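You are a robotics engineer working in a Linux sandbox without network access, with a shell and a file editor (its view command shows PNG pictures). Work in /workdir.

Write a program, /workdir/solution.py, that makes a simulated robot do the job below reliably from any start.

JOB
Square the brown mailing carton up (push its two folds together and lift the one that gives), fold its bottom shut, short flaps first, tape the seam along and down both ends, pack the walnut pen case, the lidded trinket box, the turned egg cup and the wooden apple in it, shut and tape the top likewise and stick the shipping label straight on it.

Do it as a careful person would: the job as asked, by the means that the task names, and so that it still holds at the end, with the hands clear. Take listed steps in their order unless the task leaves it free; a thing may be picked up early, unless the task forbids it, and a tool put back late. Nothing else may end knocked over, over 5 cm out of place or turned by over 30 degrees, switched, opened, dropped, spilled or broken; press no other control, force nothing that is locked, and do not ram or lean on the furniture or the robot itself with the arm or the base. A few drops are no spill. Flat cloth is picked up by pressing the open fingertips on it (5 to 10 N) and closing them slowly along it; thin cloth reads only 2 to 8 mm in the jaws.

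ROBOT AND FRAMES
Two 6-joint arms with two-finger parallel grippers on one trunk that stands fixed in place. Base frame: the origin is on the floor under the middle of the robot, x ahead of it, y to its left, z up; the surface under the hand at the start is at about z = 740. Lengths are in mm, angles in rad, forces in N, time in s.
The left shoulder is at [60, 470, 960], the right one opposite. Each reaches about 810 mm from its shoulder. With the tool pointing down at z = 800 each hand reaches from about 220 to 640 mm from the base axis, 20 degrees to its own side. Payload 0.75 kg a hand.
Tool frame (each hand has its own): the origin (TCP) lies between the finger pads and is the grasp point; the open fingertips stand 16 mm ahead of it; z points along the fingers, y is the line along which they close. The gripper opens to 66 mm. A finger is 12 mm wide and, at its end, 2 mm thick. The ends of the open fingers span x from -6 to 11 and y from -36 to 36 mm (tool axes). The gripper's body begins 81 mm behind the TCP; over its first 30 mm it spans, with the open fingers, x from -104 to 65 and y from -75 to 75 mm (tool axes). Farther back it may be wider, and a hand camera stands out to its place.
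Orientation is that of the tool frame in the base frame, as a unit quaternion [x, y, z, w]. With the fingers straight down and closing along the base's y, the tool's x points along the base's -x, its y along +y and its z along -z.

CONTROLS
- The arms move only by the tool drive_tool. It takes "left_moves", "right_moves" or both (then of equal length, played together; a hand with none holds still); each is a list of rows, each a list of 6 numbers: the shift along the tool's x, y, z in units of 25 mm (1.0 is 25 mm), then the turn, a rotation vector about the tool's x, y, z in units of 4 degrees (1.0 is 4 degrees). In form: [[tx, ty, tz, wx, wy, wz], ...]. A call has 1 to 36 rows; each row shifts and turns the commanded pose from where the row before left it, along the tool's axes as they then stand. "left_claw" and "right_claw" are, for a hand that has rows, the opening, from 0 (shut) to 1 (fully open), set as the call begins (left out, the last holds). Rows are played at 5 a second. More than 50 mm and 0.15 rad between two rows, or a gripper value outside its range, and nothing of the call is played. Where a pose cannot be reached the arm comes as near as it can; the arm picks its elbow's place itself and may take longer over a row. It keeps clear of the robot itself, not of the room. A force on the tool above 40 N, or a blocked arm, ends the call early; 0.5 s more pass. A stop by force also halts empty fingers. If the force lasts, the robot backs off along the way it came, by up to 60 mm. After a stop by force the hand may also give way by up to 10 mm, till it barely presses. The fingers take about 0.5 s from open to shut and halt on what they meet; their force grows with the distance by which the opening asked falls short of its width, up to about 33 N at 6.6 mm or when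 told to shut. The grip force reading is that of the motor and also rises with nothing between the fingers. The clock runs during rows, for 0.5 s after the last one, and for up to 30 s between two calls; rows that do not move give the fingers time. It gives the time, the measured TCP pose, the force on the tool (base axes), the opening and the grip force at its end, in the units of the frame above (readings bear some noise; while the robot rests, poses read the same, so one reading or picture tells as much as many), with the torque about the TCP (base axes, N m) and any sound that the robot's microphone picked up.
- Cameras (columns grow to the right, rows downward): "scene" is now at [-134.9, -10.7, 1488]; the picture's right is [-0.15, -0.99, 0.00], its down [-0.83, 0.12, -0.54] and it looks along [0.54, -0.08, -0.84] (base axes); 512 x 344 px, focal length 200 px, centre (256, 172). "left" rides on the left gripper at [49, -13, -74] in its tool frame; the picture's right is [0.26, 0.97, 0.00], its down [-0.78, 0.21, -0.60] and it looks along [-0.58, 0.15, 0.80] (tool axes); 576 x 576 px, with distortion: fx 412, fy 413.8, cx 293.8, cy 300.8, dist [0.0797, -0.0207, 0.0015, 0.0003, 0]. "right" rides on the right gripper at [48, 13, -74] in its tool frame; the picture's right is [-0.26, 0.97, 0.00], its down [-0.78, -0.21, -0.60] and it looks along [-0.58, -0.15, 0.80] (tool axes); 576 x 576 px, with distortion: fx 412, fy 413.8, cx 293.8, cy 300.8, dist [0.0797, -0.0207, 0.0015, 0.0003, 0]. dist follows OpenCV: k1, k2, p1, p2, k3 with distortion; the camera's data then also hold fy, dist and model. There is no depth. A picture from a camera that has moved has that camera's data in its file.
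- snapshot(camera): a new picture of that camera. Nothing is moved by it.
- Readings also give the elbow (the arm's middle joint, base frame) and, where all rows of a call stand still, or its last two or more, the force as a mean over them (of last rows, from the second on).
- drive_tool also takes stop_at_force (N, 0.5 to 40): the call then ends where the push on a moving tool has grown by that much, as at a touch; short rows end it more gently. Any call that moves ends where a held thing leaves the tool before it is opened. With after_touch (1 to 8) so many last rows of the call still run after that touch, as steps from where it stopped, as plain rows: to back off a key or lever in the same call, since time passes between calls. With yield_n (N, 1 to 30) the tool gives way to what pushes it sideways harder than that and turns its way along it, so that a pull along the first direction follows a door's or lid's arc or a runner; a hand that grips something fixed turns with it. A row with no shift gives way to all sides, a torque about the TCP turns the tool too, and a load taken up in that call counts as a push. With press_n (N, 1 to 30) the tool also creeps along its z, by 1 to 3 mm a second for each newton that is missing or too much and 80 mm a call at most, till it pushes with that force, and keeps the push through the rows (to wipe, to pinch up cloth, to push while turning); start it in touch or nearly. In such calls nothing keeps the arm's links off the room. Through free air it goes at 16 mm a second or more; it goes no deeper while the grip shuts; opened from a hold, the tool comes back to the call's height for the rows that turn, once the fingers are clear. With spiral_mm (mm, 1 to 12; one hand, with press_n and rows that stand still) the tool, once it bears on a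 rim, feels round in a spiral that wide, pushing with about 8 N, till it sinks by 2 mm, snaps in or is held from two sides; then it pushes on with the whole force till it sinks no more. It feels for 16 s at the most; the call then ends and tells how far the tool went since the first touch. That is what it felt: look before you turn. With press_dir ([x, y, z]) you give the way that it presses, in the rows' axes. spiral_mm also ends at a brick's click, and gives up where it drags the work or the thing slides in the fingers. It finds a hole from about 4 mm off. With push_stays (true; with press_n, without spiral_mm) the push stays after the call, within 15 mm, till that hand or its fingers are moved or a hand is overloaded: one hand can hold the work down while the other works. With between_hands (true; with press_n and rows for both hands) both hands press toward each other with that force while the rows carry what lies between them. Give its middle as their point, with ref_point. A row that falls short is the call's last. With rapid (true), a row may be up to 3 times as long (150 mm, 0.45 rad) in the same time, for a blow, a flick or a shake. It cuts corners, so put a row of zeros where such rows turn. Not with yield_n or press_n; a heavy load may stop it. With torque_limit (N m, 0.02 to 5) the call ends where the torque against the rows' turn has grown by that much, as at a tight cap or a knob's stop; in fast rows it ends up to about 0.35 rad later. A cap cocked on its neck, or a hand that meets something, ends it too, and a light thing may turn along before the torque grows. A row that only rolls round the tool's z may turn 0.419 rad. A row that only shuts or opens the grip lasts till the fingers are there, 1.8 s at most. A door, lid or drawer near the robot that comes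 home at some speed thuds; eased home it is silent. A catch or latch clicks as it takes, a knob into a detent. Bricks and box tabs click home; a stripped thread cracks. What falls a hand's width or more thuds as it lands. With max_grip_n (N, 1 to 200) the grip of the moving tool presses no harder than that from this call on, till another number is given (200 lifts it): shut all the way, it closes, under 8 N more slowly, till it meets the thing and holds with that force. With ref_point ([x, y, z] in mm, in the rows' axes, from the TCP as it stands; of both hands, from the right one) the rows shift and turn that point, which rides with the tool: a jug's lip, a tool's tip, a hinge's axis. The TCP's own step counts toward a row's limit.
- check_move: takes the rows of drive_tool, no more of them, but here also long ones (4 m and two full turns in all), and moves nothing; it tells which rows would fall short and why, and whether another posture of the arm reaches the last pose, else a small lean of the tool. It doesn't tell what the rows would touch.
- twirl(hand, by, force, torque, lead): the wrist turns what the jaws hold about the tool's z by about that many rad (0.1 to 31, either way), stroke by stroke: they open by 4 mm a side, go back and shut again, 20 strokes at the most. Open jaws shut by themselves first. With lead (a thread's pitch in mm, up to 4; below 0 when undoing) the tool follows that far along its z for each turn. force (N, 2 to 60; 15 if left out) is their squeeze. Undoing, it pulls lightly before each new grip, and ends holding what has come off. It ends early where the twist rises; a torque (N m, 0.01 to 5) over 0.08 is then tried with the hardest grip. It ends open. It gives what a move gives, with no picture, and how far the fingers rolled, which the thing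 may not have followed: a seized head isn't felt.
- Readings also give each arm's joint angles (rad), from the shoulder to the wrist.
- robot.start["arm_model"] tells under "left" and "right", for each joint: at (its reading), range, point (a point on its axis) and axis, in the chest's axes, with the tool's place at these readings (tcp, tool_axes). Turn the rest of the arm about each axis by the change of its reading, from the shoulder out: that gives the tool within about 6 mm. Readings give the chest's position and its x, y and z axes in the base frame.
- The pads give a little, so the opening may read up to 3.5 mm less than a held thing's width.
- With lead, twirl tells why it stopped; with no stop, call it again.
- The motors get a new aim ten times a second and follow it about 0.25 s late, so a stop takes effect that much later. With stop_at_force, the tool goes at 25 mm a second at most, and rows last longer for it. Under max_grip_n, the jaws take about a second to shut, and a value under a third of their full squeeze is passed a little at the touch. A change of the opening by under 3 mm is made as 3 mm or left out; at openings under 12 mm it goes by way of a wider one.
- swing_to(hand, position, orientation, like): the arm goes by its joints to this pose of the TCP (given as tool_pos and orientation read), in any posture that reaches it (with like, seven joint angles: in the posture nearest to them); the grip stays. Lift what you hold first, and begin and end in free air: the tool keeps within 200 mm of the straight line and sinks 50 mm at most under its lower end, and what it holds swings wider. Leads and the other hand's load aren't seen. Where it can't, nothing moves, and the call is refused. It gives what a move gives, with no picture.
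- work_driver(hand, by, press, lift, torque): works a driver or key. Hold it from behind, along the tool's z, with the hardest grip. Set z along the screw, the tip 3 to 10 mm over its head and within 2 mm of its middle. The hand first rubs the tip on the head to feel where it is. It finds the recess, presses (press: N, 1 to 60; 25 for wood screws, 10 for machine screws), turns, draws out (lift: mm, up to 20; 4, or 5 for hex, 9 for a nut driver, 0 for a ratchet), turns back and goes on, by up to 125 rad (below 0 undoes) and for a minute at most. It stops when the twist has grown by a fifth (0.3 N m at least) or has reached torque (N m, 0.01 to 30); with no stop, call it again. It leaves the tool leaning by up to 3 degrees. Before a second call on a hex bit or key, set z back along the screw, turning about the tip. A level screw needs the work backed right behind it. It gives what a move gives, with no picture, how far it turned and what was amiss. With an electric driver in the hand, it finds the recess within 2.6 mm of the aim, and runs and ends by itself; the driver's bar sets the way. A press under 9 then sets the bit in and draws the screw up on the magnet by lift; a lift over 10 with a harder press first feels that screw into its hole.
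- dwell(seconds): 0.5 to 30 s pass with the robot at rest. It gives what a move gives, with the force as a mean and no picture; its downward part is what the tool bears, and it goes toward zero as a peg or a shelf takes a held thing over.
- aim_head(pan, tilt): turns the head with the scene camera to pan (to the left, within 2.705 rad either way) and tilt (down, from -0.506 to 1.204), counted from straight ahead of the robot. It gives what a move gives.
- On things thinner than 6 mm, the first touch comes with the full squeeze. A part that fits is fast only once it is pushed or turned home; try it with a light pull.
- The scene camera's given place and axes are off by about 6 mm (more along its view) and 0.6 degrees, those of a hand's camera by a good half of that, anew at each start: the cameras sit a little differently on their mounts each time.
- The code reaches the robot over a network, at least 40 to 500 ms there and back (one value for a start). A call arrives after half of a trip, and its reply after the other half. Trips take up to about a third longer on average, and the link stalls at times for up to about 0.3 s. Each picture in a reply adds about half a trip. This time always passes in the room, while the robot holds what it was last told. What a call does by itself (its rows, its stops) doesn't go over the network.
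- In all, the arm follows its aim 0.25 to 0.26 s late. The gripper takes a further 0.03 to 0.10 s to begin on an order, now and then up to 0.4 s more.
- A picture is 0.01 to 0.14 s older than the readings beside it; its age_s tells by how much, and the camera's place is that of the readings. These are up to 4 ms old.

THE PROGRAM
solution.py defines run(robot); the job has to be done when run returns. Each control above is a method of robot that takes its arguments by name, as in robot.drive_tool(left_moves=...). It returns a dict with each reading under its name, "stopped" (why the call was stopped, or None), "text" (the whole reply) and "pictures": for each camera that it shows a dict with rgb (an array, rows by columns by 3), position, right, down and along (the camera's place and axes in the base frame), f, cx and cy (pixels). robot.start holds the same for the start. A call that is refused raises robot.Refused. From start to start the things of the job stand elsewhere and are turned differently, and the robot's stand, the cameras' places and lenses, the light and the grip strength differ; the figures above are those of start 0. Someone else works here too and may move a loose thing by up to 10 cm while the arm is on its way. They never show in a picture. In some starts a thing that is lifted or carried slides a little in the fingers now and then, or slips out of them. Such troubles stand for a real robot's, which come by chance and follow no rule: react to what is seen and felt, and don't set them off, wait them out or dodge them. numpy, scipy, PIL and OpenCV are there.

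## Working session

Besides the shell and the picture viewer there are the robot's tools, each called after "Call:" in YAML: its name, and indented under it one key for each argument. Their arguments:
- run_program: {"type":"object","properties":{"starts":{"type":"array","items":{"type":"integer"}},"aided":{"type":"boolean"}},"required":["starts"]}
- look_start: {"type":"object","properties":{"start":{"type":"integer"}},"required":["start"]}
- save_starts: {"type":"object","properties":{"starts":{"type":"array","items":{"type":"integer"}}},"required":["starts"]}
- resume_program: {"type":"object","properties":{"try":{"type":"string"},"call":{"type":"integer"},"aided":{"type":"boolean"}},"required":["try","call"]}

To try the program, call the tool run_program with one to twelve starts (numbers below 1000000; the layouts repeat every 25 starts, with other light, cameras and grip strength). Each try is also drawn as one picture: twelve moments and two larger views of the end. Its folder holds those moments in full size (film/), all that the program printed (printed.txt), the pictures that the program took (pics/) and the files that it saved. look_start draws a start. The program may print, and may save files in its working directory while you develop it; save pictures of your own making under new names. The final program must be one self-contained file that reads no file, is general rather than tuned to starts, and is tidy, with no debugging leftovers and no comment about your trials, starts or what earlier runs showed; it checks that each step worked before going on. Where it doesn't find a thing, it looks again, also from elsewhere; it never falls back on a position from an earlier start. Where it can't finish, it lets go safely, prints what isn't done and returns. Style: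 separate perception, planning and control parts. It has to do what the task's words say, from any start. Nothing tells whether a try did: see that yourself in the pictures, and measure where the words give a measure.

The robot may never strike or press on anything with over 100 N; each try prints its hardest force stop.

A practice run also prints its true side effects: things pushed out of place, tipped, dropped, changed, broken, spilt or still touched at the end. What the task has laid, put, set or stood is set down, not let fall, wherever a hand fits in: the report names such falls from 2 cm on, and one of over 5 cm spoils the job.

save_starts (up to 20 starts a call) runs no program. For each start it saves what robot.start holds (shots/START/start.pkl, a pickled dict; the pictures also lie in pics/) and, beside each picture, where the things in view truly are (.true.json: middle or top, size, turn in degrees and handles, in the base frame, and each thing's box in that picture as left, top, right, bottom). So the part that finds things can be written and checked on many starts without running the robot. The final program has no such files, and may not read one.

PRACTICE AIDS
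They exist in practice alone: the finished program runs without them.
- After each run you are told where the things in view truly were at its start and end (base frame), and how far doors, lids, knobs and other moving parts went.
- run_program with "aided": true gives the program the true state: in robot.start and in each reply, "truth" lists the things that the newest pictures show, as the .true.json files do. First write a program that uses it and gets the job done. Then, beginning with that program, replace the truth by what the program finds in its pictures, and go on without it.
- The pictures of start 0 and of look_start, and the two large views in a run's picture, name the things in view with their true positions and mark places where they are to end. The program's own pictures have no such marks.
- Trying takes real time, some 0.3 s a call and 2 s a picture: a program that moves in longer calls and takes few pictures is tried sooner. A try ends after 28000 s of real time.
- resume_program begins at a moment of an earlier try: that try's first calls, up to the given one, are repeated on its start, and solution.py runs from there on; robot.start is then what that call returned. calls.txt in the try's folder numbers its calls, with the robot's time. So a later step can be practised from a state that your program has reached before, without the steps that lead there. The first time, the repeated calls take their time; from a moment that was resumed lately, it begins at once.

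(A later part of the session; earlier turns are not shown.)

```bash
cd /workdir && cat src/10_geometry.py src/20_arm.py src/25_things.py
```

```text
"""Sets up a flat mailing carton, packs it, tapes it and labels it with two light arms.

Parts, in this order: geometry, arm model, perception, planning, control, the job.
Lengths are in mm and angles in rad unless a name says degrees.
"""
import itertools

import cv2
import numpy as np
from scipy.optimize import least_squares
from scipy.spatial.transform import Rotation

# ======================================================================================
# Geometry
# ======================================================================================

X, Y, Z = np.eye(3)
TABLE = 740.0
DEG = np.pi / 180


class Failed(Exception):
    """A step could not be done, or its check did not pass."""


def unit(v):
    v = np.asarray(v, float)
    return v / np.linalg.norm(v)


def rx(a):
    c, s = np.cos(a), np.sin(a)
    return np.array([[1, 0, 0], [0, c, -s], [0, s, c]])


def ry(a):
    c, s = np.cos(a), np.sin(a)
    return np.array([[c, 0, s], [0, 1, 0], [-s, 0, c]])


def rz(a):
    c, s = np.cos(a), np.sin(a)
    return np.array([[c, -s, 0], [s, c, 0], [0, 0, 1]])


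def turn(vector):
    return cv2.Rodrigues(np.asarray(vector, float))[0]


def turn_vector(matrix):
    return Rotation.from_matrix(matrix).as_rotvec()


def wrap(angle, period=2 * np.pi):
    return (angle + period / 2) % period - period / 2


def axes(z, x):
    """The rotation whose z axis is z and whose x axis is as near to x as can be."""
    z = unit(z)
    x = unit(x - z * np.dot(x, z))
    return np.column_stack([x, np.cross(z, x), z])


class Pose:
    """A place p and a rotation R. pose @ other chains poses, pose(points) maps points."""

    def __init__(self, p=(0, 0, 0), R=np.eye(3)):
        self.p = np.array(p, float)
        self.R = np.array(R, float)

    def __matmul__(self, other):
        return Pose(self.p + self.R @ other.p, self.R @ other.R)

    def __call__(self, points):
        return np.asarray(points, float) @ self.R.T + self.p

    def inverse(self):
        return Pose(-self.R.T @ self.p, self.R.T)

    def shifted(self, shift):
        return Pose(self.p + shift, self.R)

    def backed(self, distance):
        """The pose drawn back along its own z axis."""
        return self.shifted(-distance * self.R[:, 2])

    def turned(self, vector, about):
        R = turn(vector)
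        return Pose(about + R @ (self.p - about), R @ self.R)

    def toward(self, other, share):
        return Pose(self.p + (other.p - self.p) * share,
                    self.R @ turn(turn_vector(self.R.T @ other.R) * share))

    def apart(self, other):
        """Distance and angle to another pose."""
        cosine = (np.sum(self.R * other.R) - 1) / 2
        return np.linalg.norm(other.p - self.p), np.arccos(np.clip(cosine, -1, 1))

    @property
    def yaw(self):
        return np.arctan2(self.R[1, 0], self.R[0, 0])


def on_table(x, y, yaw=0.0):
    return Pose([x, y, TABLE], rz(yaw))


CORNER_SIGNS = np.array(list(itertools.product((-1.0, 1.0), repeat=3)))
BOX_EDGES = [(i, j) for i in range(8) for j in range(i + 1, 8) if i ^ j in (1, 2, 4)]


def box_corners(pose, size):
    return pose(CORNER_SIGNS * np.asarray(size) / 2)


# ======================================================================================
# Arm model
# ======================================================================================

HANDS = ("left", "right")
JOINT_RANGE = np.array([[-3.054, 3.054], [-1.815, 1.221], [0.035, 3.106],
                        [-3.054, 3.054], [-1.832, 2.199], [-3.054, 3.054]])
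JOINT_STIFFNESS = np.array([70.0, 450.0, 400.0, 60.0, 120.0, 14.0])    # N m / rad
UPPER_ARM = np.array([60.0, 0.0, 300.0])
FOREARM = 300.0
WRIST_TO_TCP = 199.7
FINGERTIP = 16.0
FULL_GAP = 66.0
FINGER = np.array([[x, y, z] for z, xs, ys in ((18, (-3, 11), (-2, 4)), (-20, (-15, 22), (0, 17)),
                                               (-50, (-28, 32), (2, 32))) for x in xs for y in ys], float)
TOOL_AXES = ry(np.pi / 2)
CAMERA_MOUNT = {"left": Pose([48.6, -13, -74.2], turn(np.array([-31.17, -23.98, 72.42]) * DEG)),
                "right": Pose([48.6, 13, -74.2], turn(np.array([-25.65, -33.32, 100.8]) * DEG))}


def other_wrist(q):
    """The joint angles that give the same tool pose with the wrist bent the other way."""
    return np.array([*q[:3], wrap(q[3] + np.pi), -q[4], wrap(q[5] + np.pi)])


class Arm:
    """Kinematics of one arm, with the errors of its joint readings and camera mount."""

    def __init__(self, name):
        self.name = name
        self.side = 1.0 if name == "right" else -1.0
        self.shoulder = np.array([60.0, -470.0 * self.side, 960.0])
        self.errors = np.zeros(12)    # six joint offsets, then the camera's shift and turn

    @property
    def offsets(self):
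        return self.errors[:6]

    @property
    def mount(self):
        nominal = CAMERA_MOUNT[self.name]
        return Pose(nominal.p + self.errors[6:9], turn(self.errors[9:]) @ nominal.R)

    def chain(self, q):
        """The tool's pose, and a point on and the direction of each joint's axis."""
        s = self.side
        waist = rz(s * q[0])
        elbow = self.shoulder + waist @ ry(q[1]) @ UPPER_ARM
        fore = waist @ ry(q[1] + q[2] - np.pi / 2)
        wrist = elbow + FOREARM * fore[:, 0]
        hand = fore @ rx(s * q[3]) @ ry(q[4])
        tool = Pose(wrist + WRIST_TO_TCP * hand[:, 0], hand @ rx(s * q[5]) @ TOOL_AXES)
        points = np.array([self.shoulder, self.shoulder, elbow, wrist, wrist, wrist])
        directions = np.array([s * Z, waist[:, 1], waist[:, 1], s * fore[:, 0], hand[:, 1],
                               s * hand[:, 0]])
        return tool, points, directions

    def tool(self, q):
        return self.chain(q)[0]

    def joints(self, pose, near=None):
        """Joint angles for a tool pose (None if too far), nearest to the given ones."""
        s = self.side
        wrist = pose.p - WRIST_TO_TCP * pose.R[:, 2] - self.shoulder
        out, upper = np.hypot(wrist[0], wrist[1]), np.linalg.norm(UPPER_ARM)
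        cosine = (wrist @ wrist - upper ** 2 - FOREARM ** 2) / (2 * upper * FOREARM)
        if abs(cosine) > 1:
            return None
        bend, crook = np.arccos(cosine), np.arctan2(UPPER_ARM[0], UPPER_ARM[2])
        waist = np.arctan2(wrist[1], wrist[0])
        lift = (np.arctan2(out, wrist[2]) - crook
                - np.arctan2(FOREARM * np.sin(bend), upper + FOREARM * cosine))
        M = (rz(waist) @ ry(lift + bend + crook - np.pi / 2)).T @ pose.R @ TOOL_AXES.T
        q = np.array([s * waist, lift, bend + crook, s * np.arctan2(M[1, 0], -M[2, 0]),
                      np.arccos(np.clip(M[0, 0], -1, 1)), s * np.arctan2(M[0, 1], M[0, 2])])
        return q if near is None else min(q, other_wrist(q), key=lambda q: np.abs(q - near)[3:].sum())

    def may_reach(self, point):
        return np.linalg.norm(point - self.shoulder) < 800

    def spare(self, q):
        """How far the joints are from their limits and from the stretched arm."""
        if q is None:
            return -1.0
        motor = q - self.offsets
        return min(np.min(motor - JOINT_RANGE[:, 0]), np.min(JOINT_RANGE[:, 1] - motor),
                   (motor[2] - 0.35) / 2)

    def torques(self, q, force, point):
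        """Joint torques (N m) that go with a force at a point."""
        _, points, directions = self.chain(q)
        return np.sum(np.cross(point - points, force) * directions, axis=1) / 1000

    def stiffness(self, q, point):
        """The matrix that gives the force (N) that shifts a point on the tool (mm)."""
        _, points, directions = self.chain(q)
        J = np.cross(directions, point - points)
        return np.linalg.inv(J.T @ (J / JOINT_STIFFNESS[:, None]) / 1000)

    def friction_lag(self, q, sense):
        """By how much the joints rest off their command after moving in the given sense."""
        tool, points, _ = self.chain(q)
        outward = rz(self.side * q[0])[:, 0]
        reach = (np.array([points[2], points[3], tool.p]) - self.shoulder) @ outward / 1000
        load = reach @ [8.3, 8.9, 3.6]
        middle = np.array([0, 0.07 * load, 0.0, 0, 0.1, 0])
        half = np.array([0.15, 0.25 + 0.08 * abs(load), 0.48, 0.25, 0.2, 0.15])
        return (middle - half * sense) * DEG


# ======================================================================================
# Models of the things
# ======================================================================================

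LONG, SHORT, HEIGHT, FLAP, CARD = 210.0, 140.0, 101.0, 71.0, 3.4
SQUARE = np.pi / 2


class Block:
    """A box-shaped solid: its middle's pose, its size and the radius of its upright edges."""

    def __init__(self, pose, size, rounding=0.0):
        self.pose, self.size, self.rounding = pose, np.array(size, float), rounding

    @property
    def corners(self):
        return box_corners(self.pose, self.size)

    @property
    def skin(self):
        """Points all round its sides, as balls without a radius."""
        half = self.size / 2
        angles = np.linspace(0, 2 * np.pi, 13)[:-1]
        core = np.array([[x, y] for x in np.linspace(-1, 1, 7) for y in np.linspace(-1, 1, 7)
                         if max(abs(x), abs(y)) == 1]) * (half[:2] - self.rounding)
        ring = self.rounding * np.column_stack([np.cos(angles), np.sin(angles)])
        rim = np.unique(np.round((core[:, None] + ring).reshape(-1, 2)), axis=0)
        points = self.pose([[x, y, z] for x, y in rim for z in np.linspace(-half[2], half[2], 4)])
        return np.column_stack([points, np.zeros(len(points))])

    def placed(self, pose):
        return Block(pose @ self.pose, self.size, self.rounding)


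def block(low, high, rounding=0.0):
    low, high = np.array(low, float), np.array(high, float)
    return Block(Pose((low + high) / 2), high - low, rounding)


class Carton:
    """The carton. Its frame lies in the tube's middle, x along the long walls and z toward the
    end that is worked on. Walls 0 to 3 face -y, +x, +y and -x. lean is the short walls' angle
    to x; flaps holds the inward angles of the four flaps at the +z end, then at the other."""

    def __init__(self, pose, lean=SQUARE, flaps=None):
        self.pose, self.lean = pose, lean
        self.flaps = np.zeros((2, 4)) if flaps is None else np.array(flaps, float)

    def placed(self, pose):
        return Carton(pose, self.lean, self.flaps)

    def wall(self, k):
        """The middle of a wall's inner face: x along the wall, y into the carton."""
        middle = (X * LONG / 2 if k % 2 else -rz(self.lean)[:, 0] * SHORT / 2) * (1 if k < 2 else -1)
        return self.pose @ Pose(middle, rz((self.lean if k % 2 else 0) + np.pi * (k // 2)))

    def hinge(self, k, end=0):
        """The middle of a flap's crease: x along it, y into the carton, z out of the tube."""
        return (self.wall(k) @ Pose(R=ry(np.pi * end))
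                @ Pose([0, -CARD / 2, HEIGHT / 2 - 3.6 * (k % 2)]))

    def flap(self, k, end=0, angle=None):
        """As hinge, but with z along the flap."""
        return self.hinge(k, end) @ Pose(R=rx(-(self.flaps[end, k] if angle is None else angle)))

    def blocks(self, without=()):
        """The walls and flaps, without the given flaps of the end that is worked on."""
        parts = []
        for k, width in enumerate((LONG, SHORT) * 2):
            tall = HEIGHT / 2 - 3.6 * (k % 2)
            wall = block([-width / 2 - 1, -CARD, -tall], [width / 2 + 1, 0, tall])
            sheet = block([2.5 - width / 2, -CARD / 2, 0], [width / 2 - 2.5, CARD / 2, FLAP + 0.3])
            parts.append(wall.placed(self.wall(k)))
            parts += [sheet.placed(self.flap(k, end)) for end in (0, 1) if end or k not in without]
        return parts

    def boxes(self, without=()):
        return np.array([part.corners for part in self.blocks(without)])

    def resting(self):
        """The carton moved up or down onto the table."""
        low = self.boxes(without=range(4))[..., 2].min()
        return self.placed(self.pose.shifted(Z * (TABLE - low)))

    def folded(self, degrees):
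        """The carton with the flaps of the end that is worked on at these angles."""
        return Carton(self.pose, self.lean, [np.ones(4) * degrees * DEG, self.flaps[1]])

    @property
    def place(self):
        """Where a lying carton lies, as lying_carton takes it."""
        return on_table(*self.wall(0).p[:2], self.pose.yaw)

    def over(self):
        """The same carton, with the other end as the one that is worked on."""
        return Carton(self.pose @ Pose(R=rx(np.pi)), np.pi - self.lean, self.flaps[::-1, [2, 1, 0, 3]])


def lying_carton(place, lean):
    """The carton on its front wall, with the bottom as the end that is worked on. place lies
    under that wall's middle, with x from the left fold to the right one and y to the top."""
    middle = [np.cos(lean) * SHORT / 2, 0, np.sin(lean) * SHORT / 2 + CARD]
    return Carton(place @ Pose(middle, rx(np.pi / 2)), lean)


FLAT_LEAN = 2 * DEG
FLAT_BOXES = lying_carton(Pose(), FLAT_LEAN).boxes()
FLAT_MIDDLE = np.array([SHORT / 2, 0, 5])
LID, FLOOR, END = HEIGHT / 2 + CARD / 2, 1.5 * CARD - HEIGHT / 2, LONG / 2 + CARD    # of the shut carton


def lathe(profile, x=0.0, y=0.0):
    """Points on a round solid, from (radius, height) pairs."""
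    angles = np.arange(20) * np.pi / 10
    return np.array([[x + r * np.cos(a), y + r * np.sin(a), z] for r, z in profile for a in angles])


class Thing:
    """A loose thing, in a frame that lies on the table under its middle: the blocks that it
    fills, and what it looks like as {colour: convex solids}. symmetry is the least turn that
    leaves it the same (0 if round). It is gripped along its y, where it is width wide, at
    height hold and depth behind the fingertips."""

    def __init__(self, blocks, looks, symmetry=0.0, width=0.0, hold=0.0, depth=0.0):
        self.blocks, self.looks, self.symmetry = blocks, looks, symmetry
        self.width, self.hold, self.depth = width, hold, depth

    def blocks_at(self, pose):
        return [part.placed(pose) for part in self.blocks]


def round_item(width, height, colour, profiles, hold, depth):
    return Thing([block([-width / 2, -width / 2, 0], [width / 2, width / 2, height], width / 2)],
                 {colour: [lathe(profile) for profile in profiles]}, 0.0, width, hold, depth)


def blocks_of(things, without=()):
    """The blocks of things ({name: pose})."""
    return [part for name, pose in things.items() if name not in without for part in THINGS[name].blocks_at(pose)]


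PEN_CASE = block([-72, -20, 0], [72, 20, 26])
LABEL, FEEDER_TOP = block([-50, -30, -0.2], [50, 30, 0]), 75.0
HANDLE = block([-153, -27, 15], [-24, -6, 43])
ROLLER, ROLLER_RADIUS = np.array([141.5, -50.7, 29.0]), 12.0
THINGS = {
    "tape gun": Thing([block([-154, -28, 13], [-20, -5, 45]), block([-19, -46, 0], [91, 64, 56], 54),
                       block([60, -63, 0], [154, -20, 56])],
                      {"red": [HANDLE.corners, lathe([(37, 53)], 36, 9.5)],
                       "tape": [lathe([(54, 5), (54, 53)], 36, 9.5)]}, 2 * np.pi, 21),
    "label": Thing([block([-27, -61, 0], [94, 61, FEEDER_TOP]), LABEL.placed(Pose(Z * FEEDER_TOP))],
                   {"white": [LABEL.corners + Z * FEEDER_TOP]}, 2 * np.pi),
    "trinket box": round_item(52, 43, "purple", [[(25, 0), (26, 27), (23, 34), (4, 43)]], 22, 9),
    "apple": round_item(54, 41, "orange", [[(13, 0), (23, 7), (27, 19), (24, 31), (15, 38)]], 19, 8),
    "pen case": Thing([PEN_CASE], {"walnut": [PEN_CASE.corners]}, np.pi, 40, 19, 8),
    "egg cup": round_item(44, 42, "pale", [[(19, 0), (19, 4), (8, 14)], [(8, 12), (18, 24), (22, 42)]], 39, 13)}
ITEMS = ("pen case", "trinket box", "egg cup", "apple")
GUN = THINGS["tape gun"]

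TABLE_TOP = block([-400, -1500, 600], [1500, 1500, TABLE])
PLATFORM = block([-400, -800, 770], [186, 800, 826])      # what the robot's shoulders stand on


def backdrop(things):
    """The room behind the farthest of the things, where the board with the instructions stands."""
    front = max([560.0] + [part.corners[:, 0].max() for part in blocks_of(things)]) + 45
    return block([front, -900, TABLE], [1100, 900, 1050])
```

```bash
cd /workdir && cat src/30_camera.py src/32_calibration.py src/34_finding.py
```

```text
# ======================================================================================
# Perception: cameras and outlines
# ======================================================================================


class View:
    """A picture with the pose of its camera (x right, y down, z along the view). gains balance
    the camera's colours; hidden marks the pixels that aren't to be trusted."""

    def __init__(self, picture, hand=None, motor=None, gains=1.0):
        self.rgb = np.asarray(picture["rgb"])
        self.hand, self.motor = hand, motor
        u, _, v = np.linalg.svd(np.column_stack([picture[k] for k in ("right", "down", "along")]))
        self.pose = Pose(picture["position"], u @ v)
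        self.focal = np.array([picture["f"], picture.get("fy", picture["f"])], float)
        self.centre = np.array([picture["cx"], picture["cy"]]) - 0.5
        self.dist = np.array(picture.get("dist", np.zeros(5)), float)
        self.size = np.array(self.rgb.shape[1::-1])
        self.hidden = np.zeros(self.rgb.shape[:2], np.uint8)
        self.balance(gains)

    def balance(self, gains):
        self.smooth = cv2.GaussianBlur((self.rgb * gains).astype(np.float32), (0, 0), 0.7)
        red, green, blue = cv2.split(self.smooth)
        total = red + green + blue + 20
        self.warmth, self.greenness = (red - blue) / total, (green - (red + blue) / 2) / total
        self.brightness = total / 395

    def likeness(self, colour):
        """An image that is positive where the picture has that colour."""
        warm, green, bright = self.warmth, self.greenness, self.brightness
        return {"card": lambda: (warm - 0.075) / 0.1,
                "table": lambda: -(warm + 0.02) / 0.04,
                "red": lambda: np.minimum((-green - 0.07) / 0.08, (warm - 0.14) / 0.1),
                "tape": lambda: np.minimum((warm - 0.24) / 0.08, (green + 0.3) / 0.1),
                "purple": lambda: np.minimum((-green - 0.04) / 0.04, (0.2 - warm) / 0.06),
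                "orange": lambda: np.minimum((warm - 0.15) / 0.1, (green + 0.08) / 0.04),
                "walnut": lambda: np.minimum((warm - 0.05) / 0.08, (green + 0.05) / 0.03),
                "pale": lambda: np.minimum.reduce([(warm - 0.06) / 0.05, (0.22 - warm) / 0.05,
                                                   (green + 0.02) / 0.03]),
                "white": lambda: np.minimum((bright - 1.15) / 0.5, (0.1 - warm) / 0.05)}[colour]()

    def hide(self, balls):
        """Marks what balls (x, y, z, radius) cover as hidden."""
        local = (balls[:, :3] - self.pose.p) @ self.pose.R
        distance = np.linalg.norm(local, axis=1)
        ahead = local[:, 2] > 0.35 * distance
        radii = self.focal[0] * balls[ahead, 3] * distance[ahead] / local[ahead, 2] ** 2 + 2
        for pixel, radius in zip(self.project(balls[ahead, :3]), radii):
            cv2.circle(self.hidden, tuple(np.round(pixel).astype(int).tolist()), int(radius), 1, -1)

    def hide_fingers(self, tool, gap):
        """Marks the fingers of the hand that carries the camera as hidden."""
        for side in (-1, 1):
            pixels = self.project(tool((FINGER + Y * gap / 2) * [1, side, 1]))
            self.hidden |= filled(self.hidden.shape, [pixels])

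    def project(self, points, pose=None):
        pose = pose or self.pose
        local = (np.asarray(points, float) - pose.p) @ pose.R
        xy = np.clip(local[..., :2] / np.maximum(local[..., 2:], 1.0), -3, 3)
        x, y = xy[..., 0], xy[..., 1]
        k1, k2, p1, p2, _ = self.dist
        r = np.minimum(x * x + y * y, 2.0)
        gain = 1 + k1 * r + k2 * r * r
        bent = np.stack([x * gain + 2 * p1 * x * y + p2 * (r + 2 * x * x),
                         y * gain + p1 * (r + 2 * y * y) + 2 * p2 * x * y], axis=-1)
        return bent * self.focal + self.centre

    def rays(self, pixels):
        pixels = np.asarray(pixels, float)
        flat = ((pixels - self.centre) / self.focal).reshape(-1, 1, 2)
        xy = cv2.undistortPoints(flat, np.eye(3), self.dist).reshape(pixels.shape)
        return np.concatenate([xy, np.ones_like(xy[..., :1])], axis=-1) @ self.pose.R.T

    def at_height(self, pixels, z):
        rays = self.rays(pixels)
        return self.pose.p + rays * ((z - self.pose.p[2]) / rays[..., 2:])

    def holds(self, pixels, margin=0):
        return np.all((pixels >= margin) & (pixels <= self.size - 1 - margin), axis=-1)

    def sample(self, image, pixels):
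        pixels = np.asarray(pixels, np.float32)
        grid = pixels.reshape(-1, 1, 2) if pixels.ndim == 2 else pixels
        values = cv2.remap(image, grid, None, cv2.INTER_LINEAR, borderMode=cv2.BORDER_REPLICATE)
        return values[:, 0] if pixels.ndim == 2 else values

    def covered(self, solids):
        """The mask of the pixels that convex solids (arrays of points) cover."""
        ahead = [points for points in solids if np.min((points - self.pose.p) @ self.pose.R[:, 2]) > 20]
        return filled(self.hidden.shape, map(self.project, ahead))

    def from_above(self, image, z, low, high, cell):
        """The image as it lies on the plane at height z, rows along x, and where it is seen."""
        x, y = np.meshgrid(np.arange(low[0], high[0], cell), np.arange(low[1], high[1], cell),
                           indexing="ij")
        points = np.stack([x, y, np.full_like(x, z)], axis=-1)
        pixels = self.project(points)
        seen = self.holds(pixels) & ((points - self.pose.p) @ self.pose.R[:, 2] > 20)
        return self.sample(image, pixels), seen & (self.sample(self.hidden, pixels) == 0)


def filled(shape, point_sets):
    """A mask with the convex hull of each set of pixels filled."""
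    mask = np.zeros(shape, np.uint8)
    for pixels in point_sets:
        cv2.fillConvexPoly(mask, cv2.convexHull(np.round(pixels * 8).astype(np.int32)), 1, shift=3)
    return mask


class Outline:
    """Points on the common outline of convex solids in one view, and where the picture has
    them. Points that are hidden, or that lie in the mask avoid, are left out."""

    def __init__(self, view, solids, avoid=0):
        self.view, corners, rows, middles = view, np.concatenate(solids), [], []
        step, first = 2.5 if view.hand is None else 7.0, 0
        for points in solids:
            local = (points - view.pose.p) @ view.pose.R
            if local[:, 2].min() > 20:
                flat = (local[:, :2] / local[:, 2:] * view.focal).astype(np.float32)
                hull = cv2.convexHull(flat, returnPoints=False).ravel()
                for i, j in zip(hull, np.roll(hull, 1)):
                    count = min(int(np.linalg.norm(flat[j] - flat[i]) / step + 0.75), 60)
                    rows += [(first + i, first + j, (n + 0.5) / count) for n in range(count)]
                    middles += [points.mean(axis=0)] * count
            first += len(points)
        self.rows = np.array(rows).reshape(-1, 3)
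        self.pixels = self.normals = np.zeros((0, 2))
        if rows:
            points = self.points(solids)
            self.pixels = view.project(points)
            ahead = points + 0.01 * np.subtract(*corners[self.rows[:, :2].astype(int).T])
            normals = (view.project(ahead) - self.pixels)[:, ::-1] * [1, -1]
            normals *= np.sign(np.sum((self.pixels - view.project(middles)) * normals, axis=1))[:, None]
            self.normals = normals / (np.linalg.norm(normals, axis=1)[:, None] + 1e-9)
            taken = view.covered([thickened(points) for points in solids]) | view.hidden | avoid
            free = view.holds(self.pixels, 4)
            for distance in (1.7, 0.6 * step + 1, step + 1):
                free &= view.sample(taken, np.round(self.pixels + distance * self.normals)) == 0
            self.keep(free)
        self.expected = len(self.rows)

    def keep(self, chosen):
        self.rows, self.pixels = self.rows[chosen], self.pixels[chosen]
        self.normals = self.normals[chosen]

    def points(self, solids):
        corners, share = np.concatenate(solids), self.rows[:, 2:]
        first, second = self.rows[:, :2].astype(int).T
        return corners[first] * (1 - share) + corners[second] * share

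    def snap(self, image, reach, inside=0.0, outside=0.0):
        """Moves each point to the image's step within reach; drops those that have none."""
        if len(self.rows):
            self.pixels, found = find_steps(self.view, image, self.pixels, self.normals, reach,
                                            inside, outside)
            self.keep(found)
        return self

    def misses(self, solids, camera=None):
        gap = self.view.project(self.points(solids), camera) - self.pixels
        return np.sum(gap * self.normals, axis=1)


def thickened(points):
    """A box's corners with more points along its edges, which the lens bends."""
    if len(points) != 8:
        return points
    first, second = points[np.array(BOX_EDGES).T]
    return np.concatenate([first + (second - first) * share for share in np.linspace(0, 1, 4)])


def find_steps(view, image, pixels, normals, reach, inside, outside):
    """Along each normal, the steepest fall from above inside to below outside."""
    pace = 0.25 if view.hand is None else 0.5
    steps = np.arange(-reach - 8 * pace, reach + 8.01 * pace, pace)
    values = view.sample(image, pixels[:, None] + steps[None, :, None] * normals[:, None])
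    fall = values[:, 6:-10] - values[:, 10:-6]
    score = np.where((values[:, :-16] > inside) & (values[:, 16:] < outside), fall, 0)
    best, each = score.argmax(axis=1), np.arange(len(pixels))
    found = (score[each, best] > 0.15) & (best > 0) & (best < fall.shape[1] - 1)
    best = np.clip(best, 1, fall.shape[1] - 2)
    before, at, after = (fall[each, best + k] for k in (-1, 0, 1))
    fine = np.clip(0.5 * (before - after) / np.minimum(before - 2 * at + after, -1e-6), -1, 1)
    return pixels + normals * (steps[8:-8][best] + pace * fine)[:, None], found


def robust_fit(misses, start, spread, scale, centre=None, rounds=4):
    """Gauss-Newton fit that discounts misses beyond scale, with a prior of the given spread."""
    x, spread = np.array(start, float), np.asarray(spread, float)
    centre = x.copy() if centre is None else centre
    for _ in range(rounds):
        r = misses(x)
        J = np.column_stack([(misses(x + 1e-3 * step) - r) * 1e3 for step in np.diag(spread)])
        weight = 1 / (1 + (r / scale) ** 2)
        information = J.T @ (J * weight[:, None]) + np.eye(len(x)) * 4
        x -= spread * np.linalg.solve(information, J.T @ (r * weight) + 4 * (x - centre) / spread)
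    return x, 2 * spread * np.sqrt(np.diag(np.linalg.inv(information)))


# ======================================================================================
# Perception: the cameras' and the arms' errors, as measured against the flat carton
# ======================================================================================

CARD_COLOUR = np.array([161.0, 127.0, 87.5])


def colour_gains(views, flat):
    """The gains that give the flat carton its known colour in a camera's views."""
    spots = flat([[x, y, 8] for x in range(-80, 221, 20) for y in range(-100, 101, 20)])
    colours = []
    for view in views:
        pixels = view.project(spots)
        pixels = pixels[view.holds(pixels) & (view.sample(view.hidden, pixels) == 0)]
        if len(pixels):
            colours.append(view.sample(view.rgb.astype(np.float32), pixels))
    return CARD_COLOUR / np.median(np.concatenate(colours), axis=0)


def head_error(view, flat):
    """The head camera's true pose, relative to the one that it is said to have."""
    said, boxes, x = view.pose, flat(FLAT_BOXES), np.zeros(6)

    def error(x):
        return Pose(x[:3], turn(x[3:]))

    for reach in (7, 4, 2, 2):
        outline = Outline(view, boxes).snap(view.likeness("card"), reach)
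        x, _ = robust_fit(lambda x: outline.misses(boxes, said @ error(x)), x,
                          [5, 5, 6] + [0.6 * DEG] * 3, reach / 4, np.zeros(6))
        view.pose = said @ error(x)
    return error(x)


def lock_on(view, boxes):
    """The boxes' outline in a view whose camera may be off by some degrees, or None."""
    guess = view.pose
    x, spread = np.zeros(6), np.array([15.0] * 3 + [0.06] * 3)

    def camera(x):
        return Pose(guess.p + x[:3], turn(x[3:]) @ guess.R)

    for reach in (70, 50, 30, 15, 8, 4, 3):
        outline = Outline(view, boxes).snap(view.likeness("card"), reach, -0.15, -1.1)
        if len(outline.rows) < 40:
            break
        x, _ = robust_fit(lambda x: outline.misses(boxes, camera(x)), x, spread, reach / 4,
                          np.zeros(6))
        view.pose = camera(x)
    view.pose = guess
    if len(outline.rows) < 60 or np.median(np.abs(outline.misses(boxes, camera(x)))) > 0.7:
        return None
    return outline


ERROR_SPREAD = np.r_[np.array([1.0, 0.5, 0.5, 3.0, 1.0, 4.0]) * DEG, [4.0] * 3, [0.3 * DEG] * 3]


class Fingertips:
    """The outline of a hand's open fingertips in its own camera, which tells how that is mounted."""

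    EDGES = (([-0.8, 33, 16], [8.4, 33, 16]), ([8.4, 33, 16], [15.9, 33, -4]),
             ([-0.8, 32.6, 16], [-7.8, 34.4, -4]))

    def __init__(self, views):
        self.view, self.hand = views[0], views[0].hand
        ends = np.array([np.array(edge) * [1, side, 1] for side in (-1, 1) for edge in self.EDGES])
        shares = np.linspace(0.15, 0.85, 9)[None, :, None]
        self.points = (ends[:, :1] * (1 - shares) + ends[:, 1:] * shares).reshape(-1, 3)
        ahead = self.points + 0.01 * np.repeat(ends[:, 1] - ends[:, 0], 9, axis=0)
        inner = self.points * [0, 1.1, 1] + [4, 0, -8]
        brightest = np.max([view.smooth.max(axis=2) for view in views], axis=0)
        probe = Arm(self.hand)
        core = self.view.project([[4, -40, -6], [4, 40, -6]], probe.mount)
        level = np.median(self.view.sample(brightest, core))
        dark = np.clip(1 - (brightest - level) / (0.45 * level + 10), -1, 1).astype(np.float32)

        def misses(mount_errors):
            probe.errors[6:] = mount_errors
            return self.misses(probe)

        for reach in (28, 16, 8, 4, 3):
            pixels = self.view.project(self.points, probe.mount)
            along = self.view.project(ahead, probe.mount) - pixels
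            normals = along[:, ::-1] * [1, -1] / np.linalg.norm(along, axis=1)[:, None]
            outward = pixels - self.view.project(inner, probe.mount)
            self.normals = normals * np.sign(np.sum(outward * normals, axis=1))[:, None]
            self.pixels, self.found = find_steps(self.view, dark, pixels, self.normals, reach, 0.3, -0.2)
            misses(robust_fit(misses, probe.errors[6:], ERROR_SPREAD[6:], reach / 4, np.zeros(6))[0])

    def misses(self, arm):
        gap = self.view.project(self.points, arm.mount) - self.pixels
        return np.sum(gap * self.normals, axis=1) * self.found


def calibrate(arms, outlines, fingertips, carton):
    """Fits both arms' errors and the flat carton's pose to outlines from the hand cameras.
    Returns that pose and each outline's median miss in pixels."""

    def each(x):
        arms["left"].errors, arms["right"].errors = x[:12], x[12:24]
        boxes = on_table(*x[24:])(FLAT_BOXES)
        return ([o.misses(boxes, camera_pose(arms[o.view.hand], o.view.motor)) for o in outlines]
                + [tips.misses(arms[tips.hand]) for tips in fingertips])

    x = np.r_[arms["left"].errors, arms["right"].errors, carton.p[:2], carton.yaw]
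    centre, spread = np.r_[np.zeros(24), x[24:]], np.r_[ERROR_SPREAD, ERROR_SPREAD, 30, 30, 0.1]
    for scale in (30, 4, 1):
        x, _ = robust_fit(lambda x: np.concatenate(each(x)), x, spread, scale, centre, rounds=2)
    return on_table(*x[24:]), [np.median(np.abs(miss)) for miss in each(x)]


def camera_pose(arm, motor):
    return arm.tool(motor + arm.offsets) @ arm.mount


# ======================================================================================
# Perception: finding things
# ======================================================================================

WORK_AREA = np.array([[120.0, -850.0], [760.0, 520.0]])


def placed_looks(looks, pose):
    return {colour: [pose(points) for points in solids] for colour, solids in looks.items()}


def search(view, looks, guess, yaws, area, avoid=0):
    """The pose, of those that differ from guess by a shift within area and a turn about the
    vertical by one of yaws, at which looks match the picture best; and how well (up to 1)."""
    points = guess(np.concatenate(sum(looks.values(), [])))
    z, extent = points[:, 2].mean(), np.linalg.norm(points - guess.p, axis=1).max()
    cell = np.clip(extent / 30, 2.0, 5.0)
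    half = int((1.5 * extent + 20) / cell)
    low, high = np.array(area[0]) - half * cell, np.array(area[1]) + half * cell
    layers = {}
    for colour in looks:
        image = np.clip(2 * view.likeness(colour), -1, 1)
        layer, seen = view.from_above(np.where(avoid, np.float32(0), image), z, low, high, cell)
        layers[colour] = (layer * seen).astype(np.float32)
    rim, best = np.ones((2 * int(9 / cell) + 1,) * 2, np.uint8), (-1.0, guess)
    for yaw in yaws:
        pose, match = Pose(guess.p, rz(yaw) @ guess.R), 0
        for colour, solids in placed_looks(looks, pose).items():
            rays = [points - view.pose.p for points in solids]
            shadows = [view.pose.p + ray * (z - view.pose.p[2]) / np.minimum(ray[:, 2:], -1) for ray in rays]
            inside = filled((2 * half + 1,) * 2, [(s - guess.p)[:, 1::-1] / cell + half for s in shadows])
            around = cv2.dilate(inside, rim, iterations=2) - cv2.dilate(inside, np.ones((3, 3)))
            kernel = inside / max(inside.sum(), 1) - around / max(around.sum(), 1)
            match = match + cv2.matchTemplate(layers[colour], kernel.astype(np.float32), cv2.TM_CCORR)
        peak = np.unravel_index(match.argmax(), match.shape)
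        if match[peak] / 2 / len(looks) > best[0]:
            best = (match[peak] / 2 / len(looks), Pose([*(area[0] + cell * np.array(peak)), guess.p[2]], pose.R))
    return best[1], best[0]


def fit_outlines(views, model, start, spread, slack, others=()):
    """Fits the numbers x, of which model(x) gives looks, to the views. slack (mm) is how far
    the first guess may be off; others are solids whose neighbourhood is left out. Returns x,
    its uncertainty, and the share of the expected outline that was found in place."""
    x, avoid = np.array(start, float), [view.covered(others) for view in views]
    images = [{colour: view.likeness(colour) for colour in model(x)} for view in views]
    for reach in (slack, slack / 2, slack / 4, 0):
        looks, outlines = model(x), []
        middle = np.concatenate(sum(looks.values(), [])).mean(axis=0)
        for view, image, mask in zip(views, images, avoid):
            pixels = reach * view.focal[0] / np.linalg.norm(middle - view.pose.p) + (4 if view.hand else 1.5)
            noise = max(pixels / 4, 1.5 if view.hand else 0.5)
            outlines += [(Outline(view, solids, mask).snap(image[colour], pixels), colour, noise)
                         for colour, solids in looks.items()]

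        def misses(x):
            looks = model(x)
            return np.concatenate([o.misses(looks[colour]) / noise for o, colour, noise in outlines])

        x, error = robust_fit(misses, x, spread, 1.0, np.array(start, float), rounds=3)
    expected = sum(outline.expected for outline, _, _ in outlines)
    return x, error, np.sum(np.abs(misses(x)) < 2) / max(expected, 8)


def near(pose, distance):
    return pose.p[:2] + [[-distance], [distance]]


def find_on_table(views, looks, symmetry, guess=None, others=(), facing=0.0):
    """The pose of something that stands on the table, or None. It is sought near guess, if
    that is given, else all over the table, turned by at most a right angle from facing."""
    view, step = views[0], 6 * DEG
    if guess is None:
        yaws = np.arange(-SQUARE, SQUARE, step) if symmetry else [0.0]
        guess, area = on_table(450, -150, facing), WORK_AREA
    else:
        yaws = np.arange(-8, 9) * step if symmetry else [0.0]
        area = near(guess, 130)
    avoid = view.covered(others)
    pose, _ = search(view, looks, guess, yaws, area, avoid)
    pose, match = search(view, looks, pose, np.arange(-2, 3) * step / 2 if symmetry else [0.0],
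                         near(pose, 20), avoid)
    if match < 0.4:
        return None
    x, error, found = fit_outlines(views, lambda x: placed_looks(looks, on_table(*x)), [*pose.p[:2], pose.yaw],
                                   [15, 15, 0.15 if symmetry else 1e-6], 8, others)
    return on_table(*x) if found > 0.4 and max(error[:2]) < 5 else None


def fit_carton(views, carton, others=(), loose=(), slack=16.0):
    """The carton as the views show it, near the given one, or None. Of its flaps, the loose
    ones may stand at other angles, and its walls if it is open and lies on its side."""

    def changed(x):
        flaps = carton.flaps.copy()
        flaps[0, list(loose)] = x[4:]
        return Carton(Pose([*x[:2], carton.pose.p[2]], rz(x[2]) @ carton.pose.R), x[3], flaps).resting()

    start = np.r_[carton.pose.p[:2], 0, carton.lean, carton.flaps[0, list(loose)]]
    shears = carton.lean > 2 * FLAT_LEAN and abs(carton.pose.R[2, 2]) < 0.5 and not carton.flaps[1].any()
    spread = [slack, slack, 0.15, 0.2 if shears else 1e-6] + [0.3] * len(loose)
    x, error, found = fit_outlines(views, lambda x: {"card": list(changed(x).boxes())}, start, spread,
                                   slack, others)
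    return changed(x) if found > 0.55 and max(error[:2]) < 4 else None


def find_carton(view, carton, others=()):
    """The carton, shaped and resting like the given one but up to a hand's length from it."""
    looks = {"card": list(carton.placed(Pose()).boxes())}
    pose, match = search(view, looks, carton.pose, np.arange(-8, 9) * 5 * DEG, near(carton.pose, 150),
                         view.covered(others))
    return carton.placed(pose) if match > 0.4 else None


def find_table(view):
    """The corners (x, y) of the blue table top."""
    low, cell = np.array([100.0, -1000.0]), 8.0
    layer, seen = view.from_above(view.likeness("table"), TABLE, low, [900, 700], cell)
    blue = cv2.morphologyEx(((layer > 0) & seen).astype(np.uint8), cv2.MORPH_OPEN, np.ones((3, 3)))
    count, labels, stats, _ = cv2.connectedComponentsWithStats(blue)
    large = [k for k in range(1, count) if stats[k, cv2.CC_STAT_AREA] > 0.15 * stats[1:, cv2.CC_STAT_AREA].max()]
    if not large:
        raise Failed("the table isn't to be seen")
    return cv2.boxPoints(cv2.minAreaRect((low + cell * np.argwhere(np.isin(labels, large))).astype(np.float32)))


def taped_share(view, carton, points):
    """The share of those points on the carton's seam that the view shows to be more orange than
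    the card on both sides, or None if it shows too few of them."""
    pixels = view.project(carton.pose(np.array(points)[:, None] + np.outer([-9, 9, -46, 46], Y)))
    seen = np.all(view.holds(pixels) & (view.sample(view.hidden, pixels) == 0), axis=1)
    warmth = view.sample(view.warmth, pixels)[seen]
    if seen.mean() < 0.5:
        return None
    return np.mean(warmth[:, :2].min(axis=1) > warmth[:, 2:].mean(axis=1) + 0.03)
```

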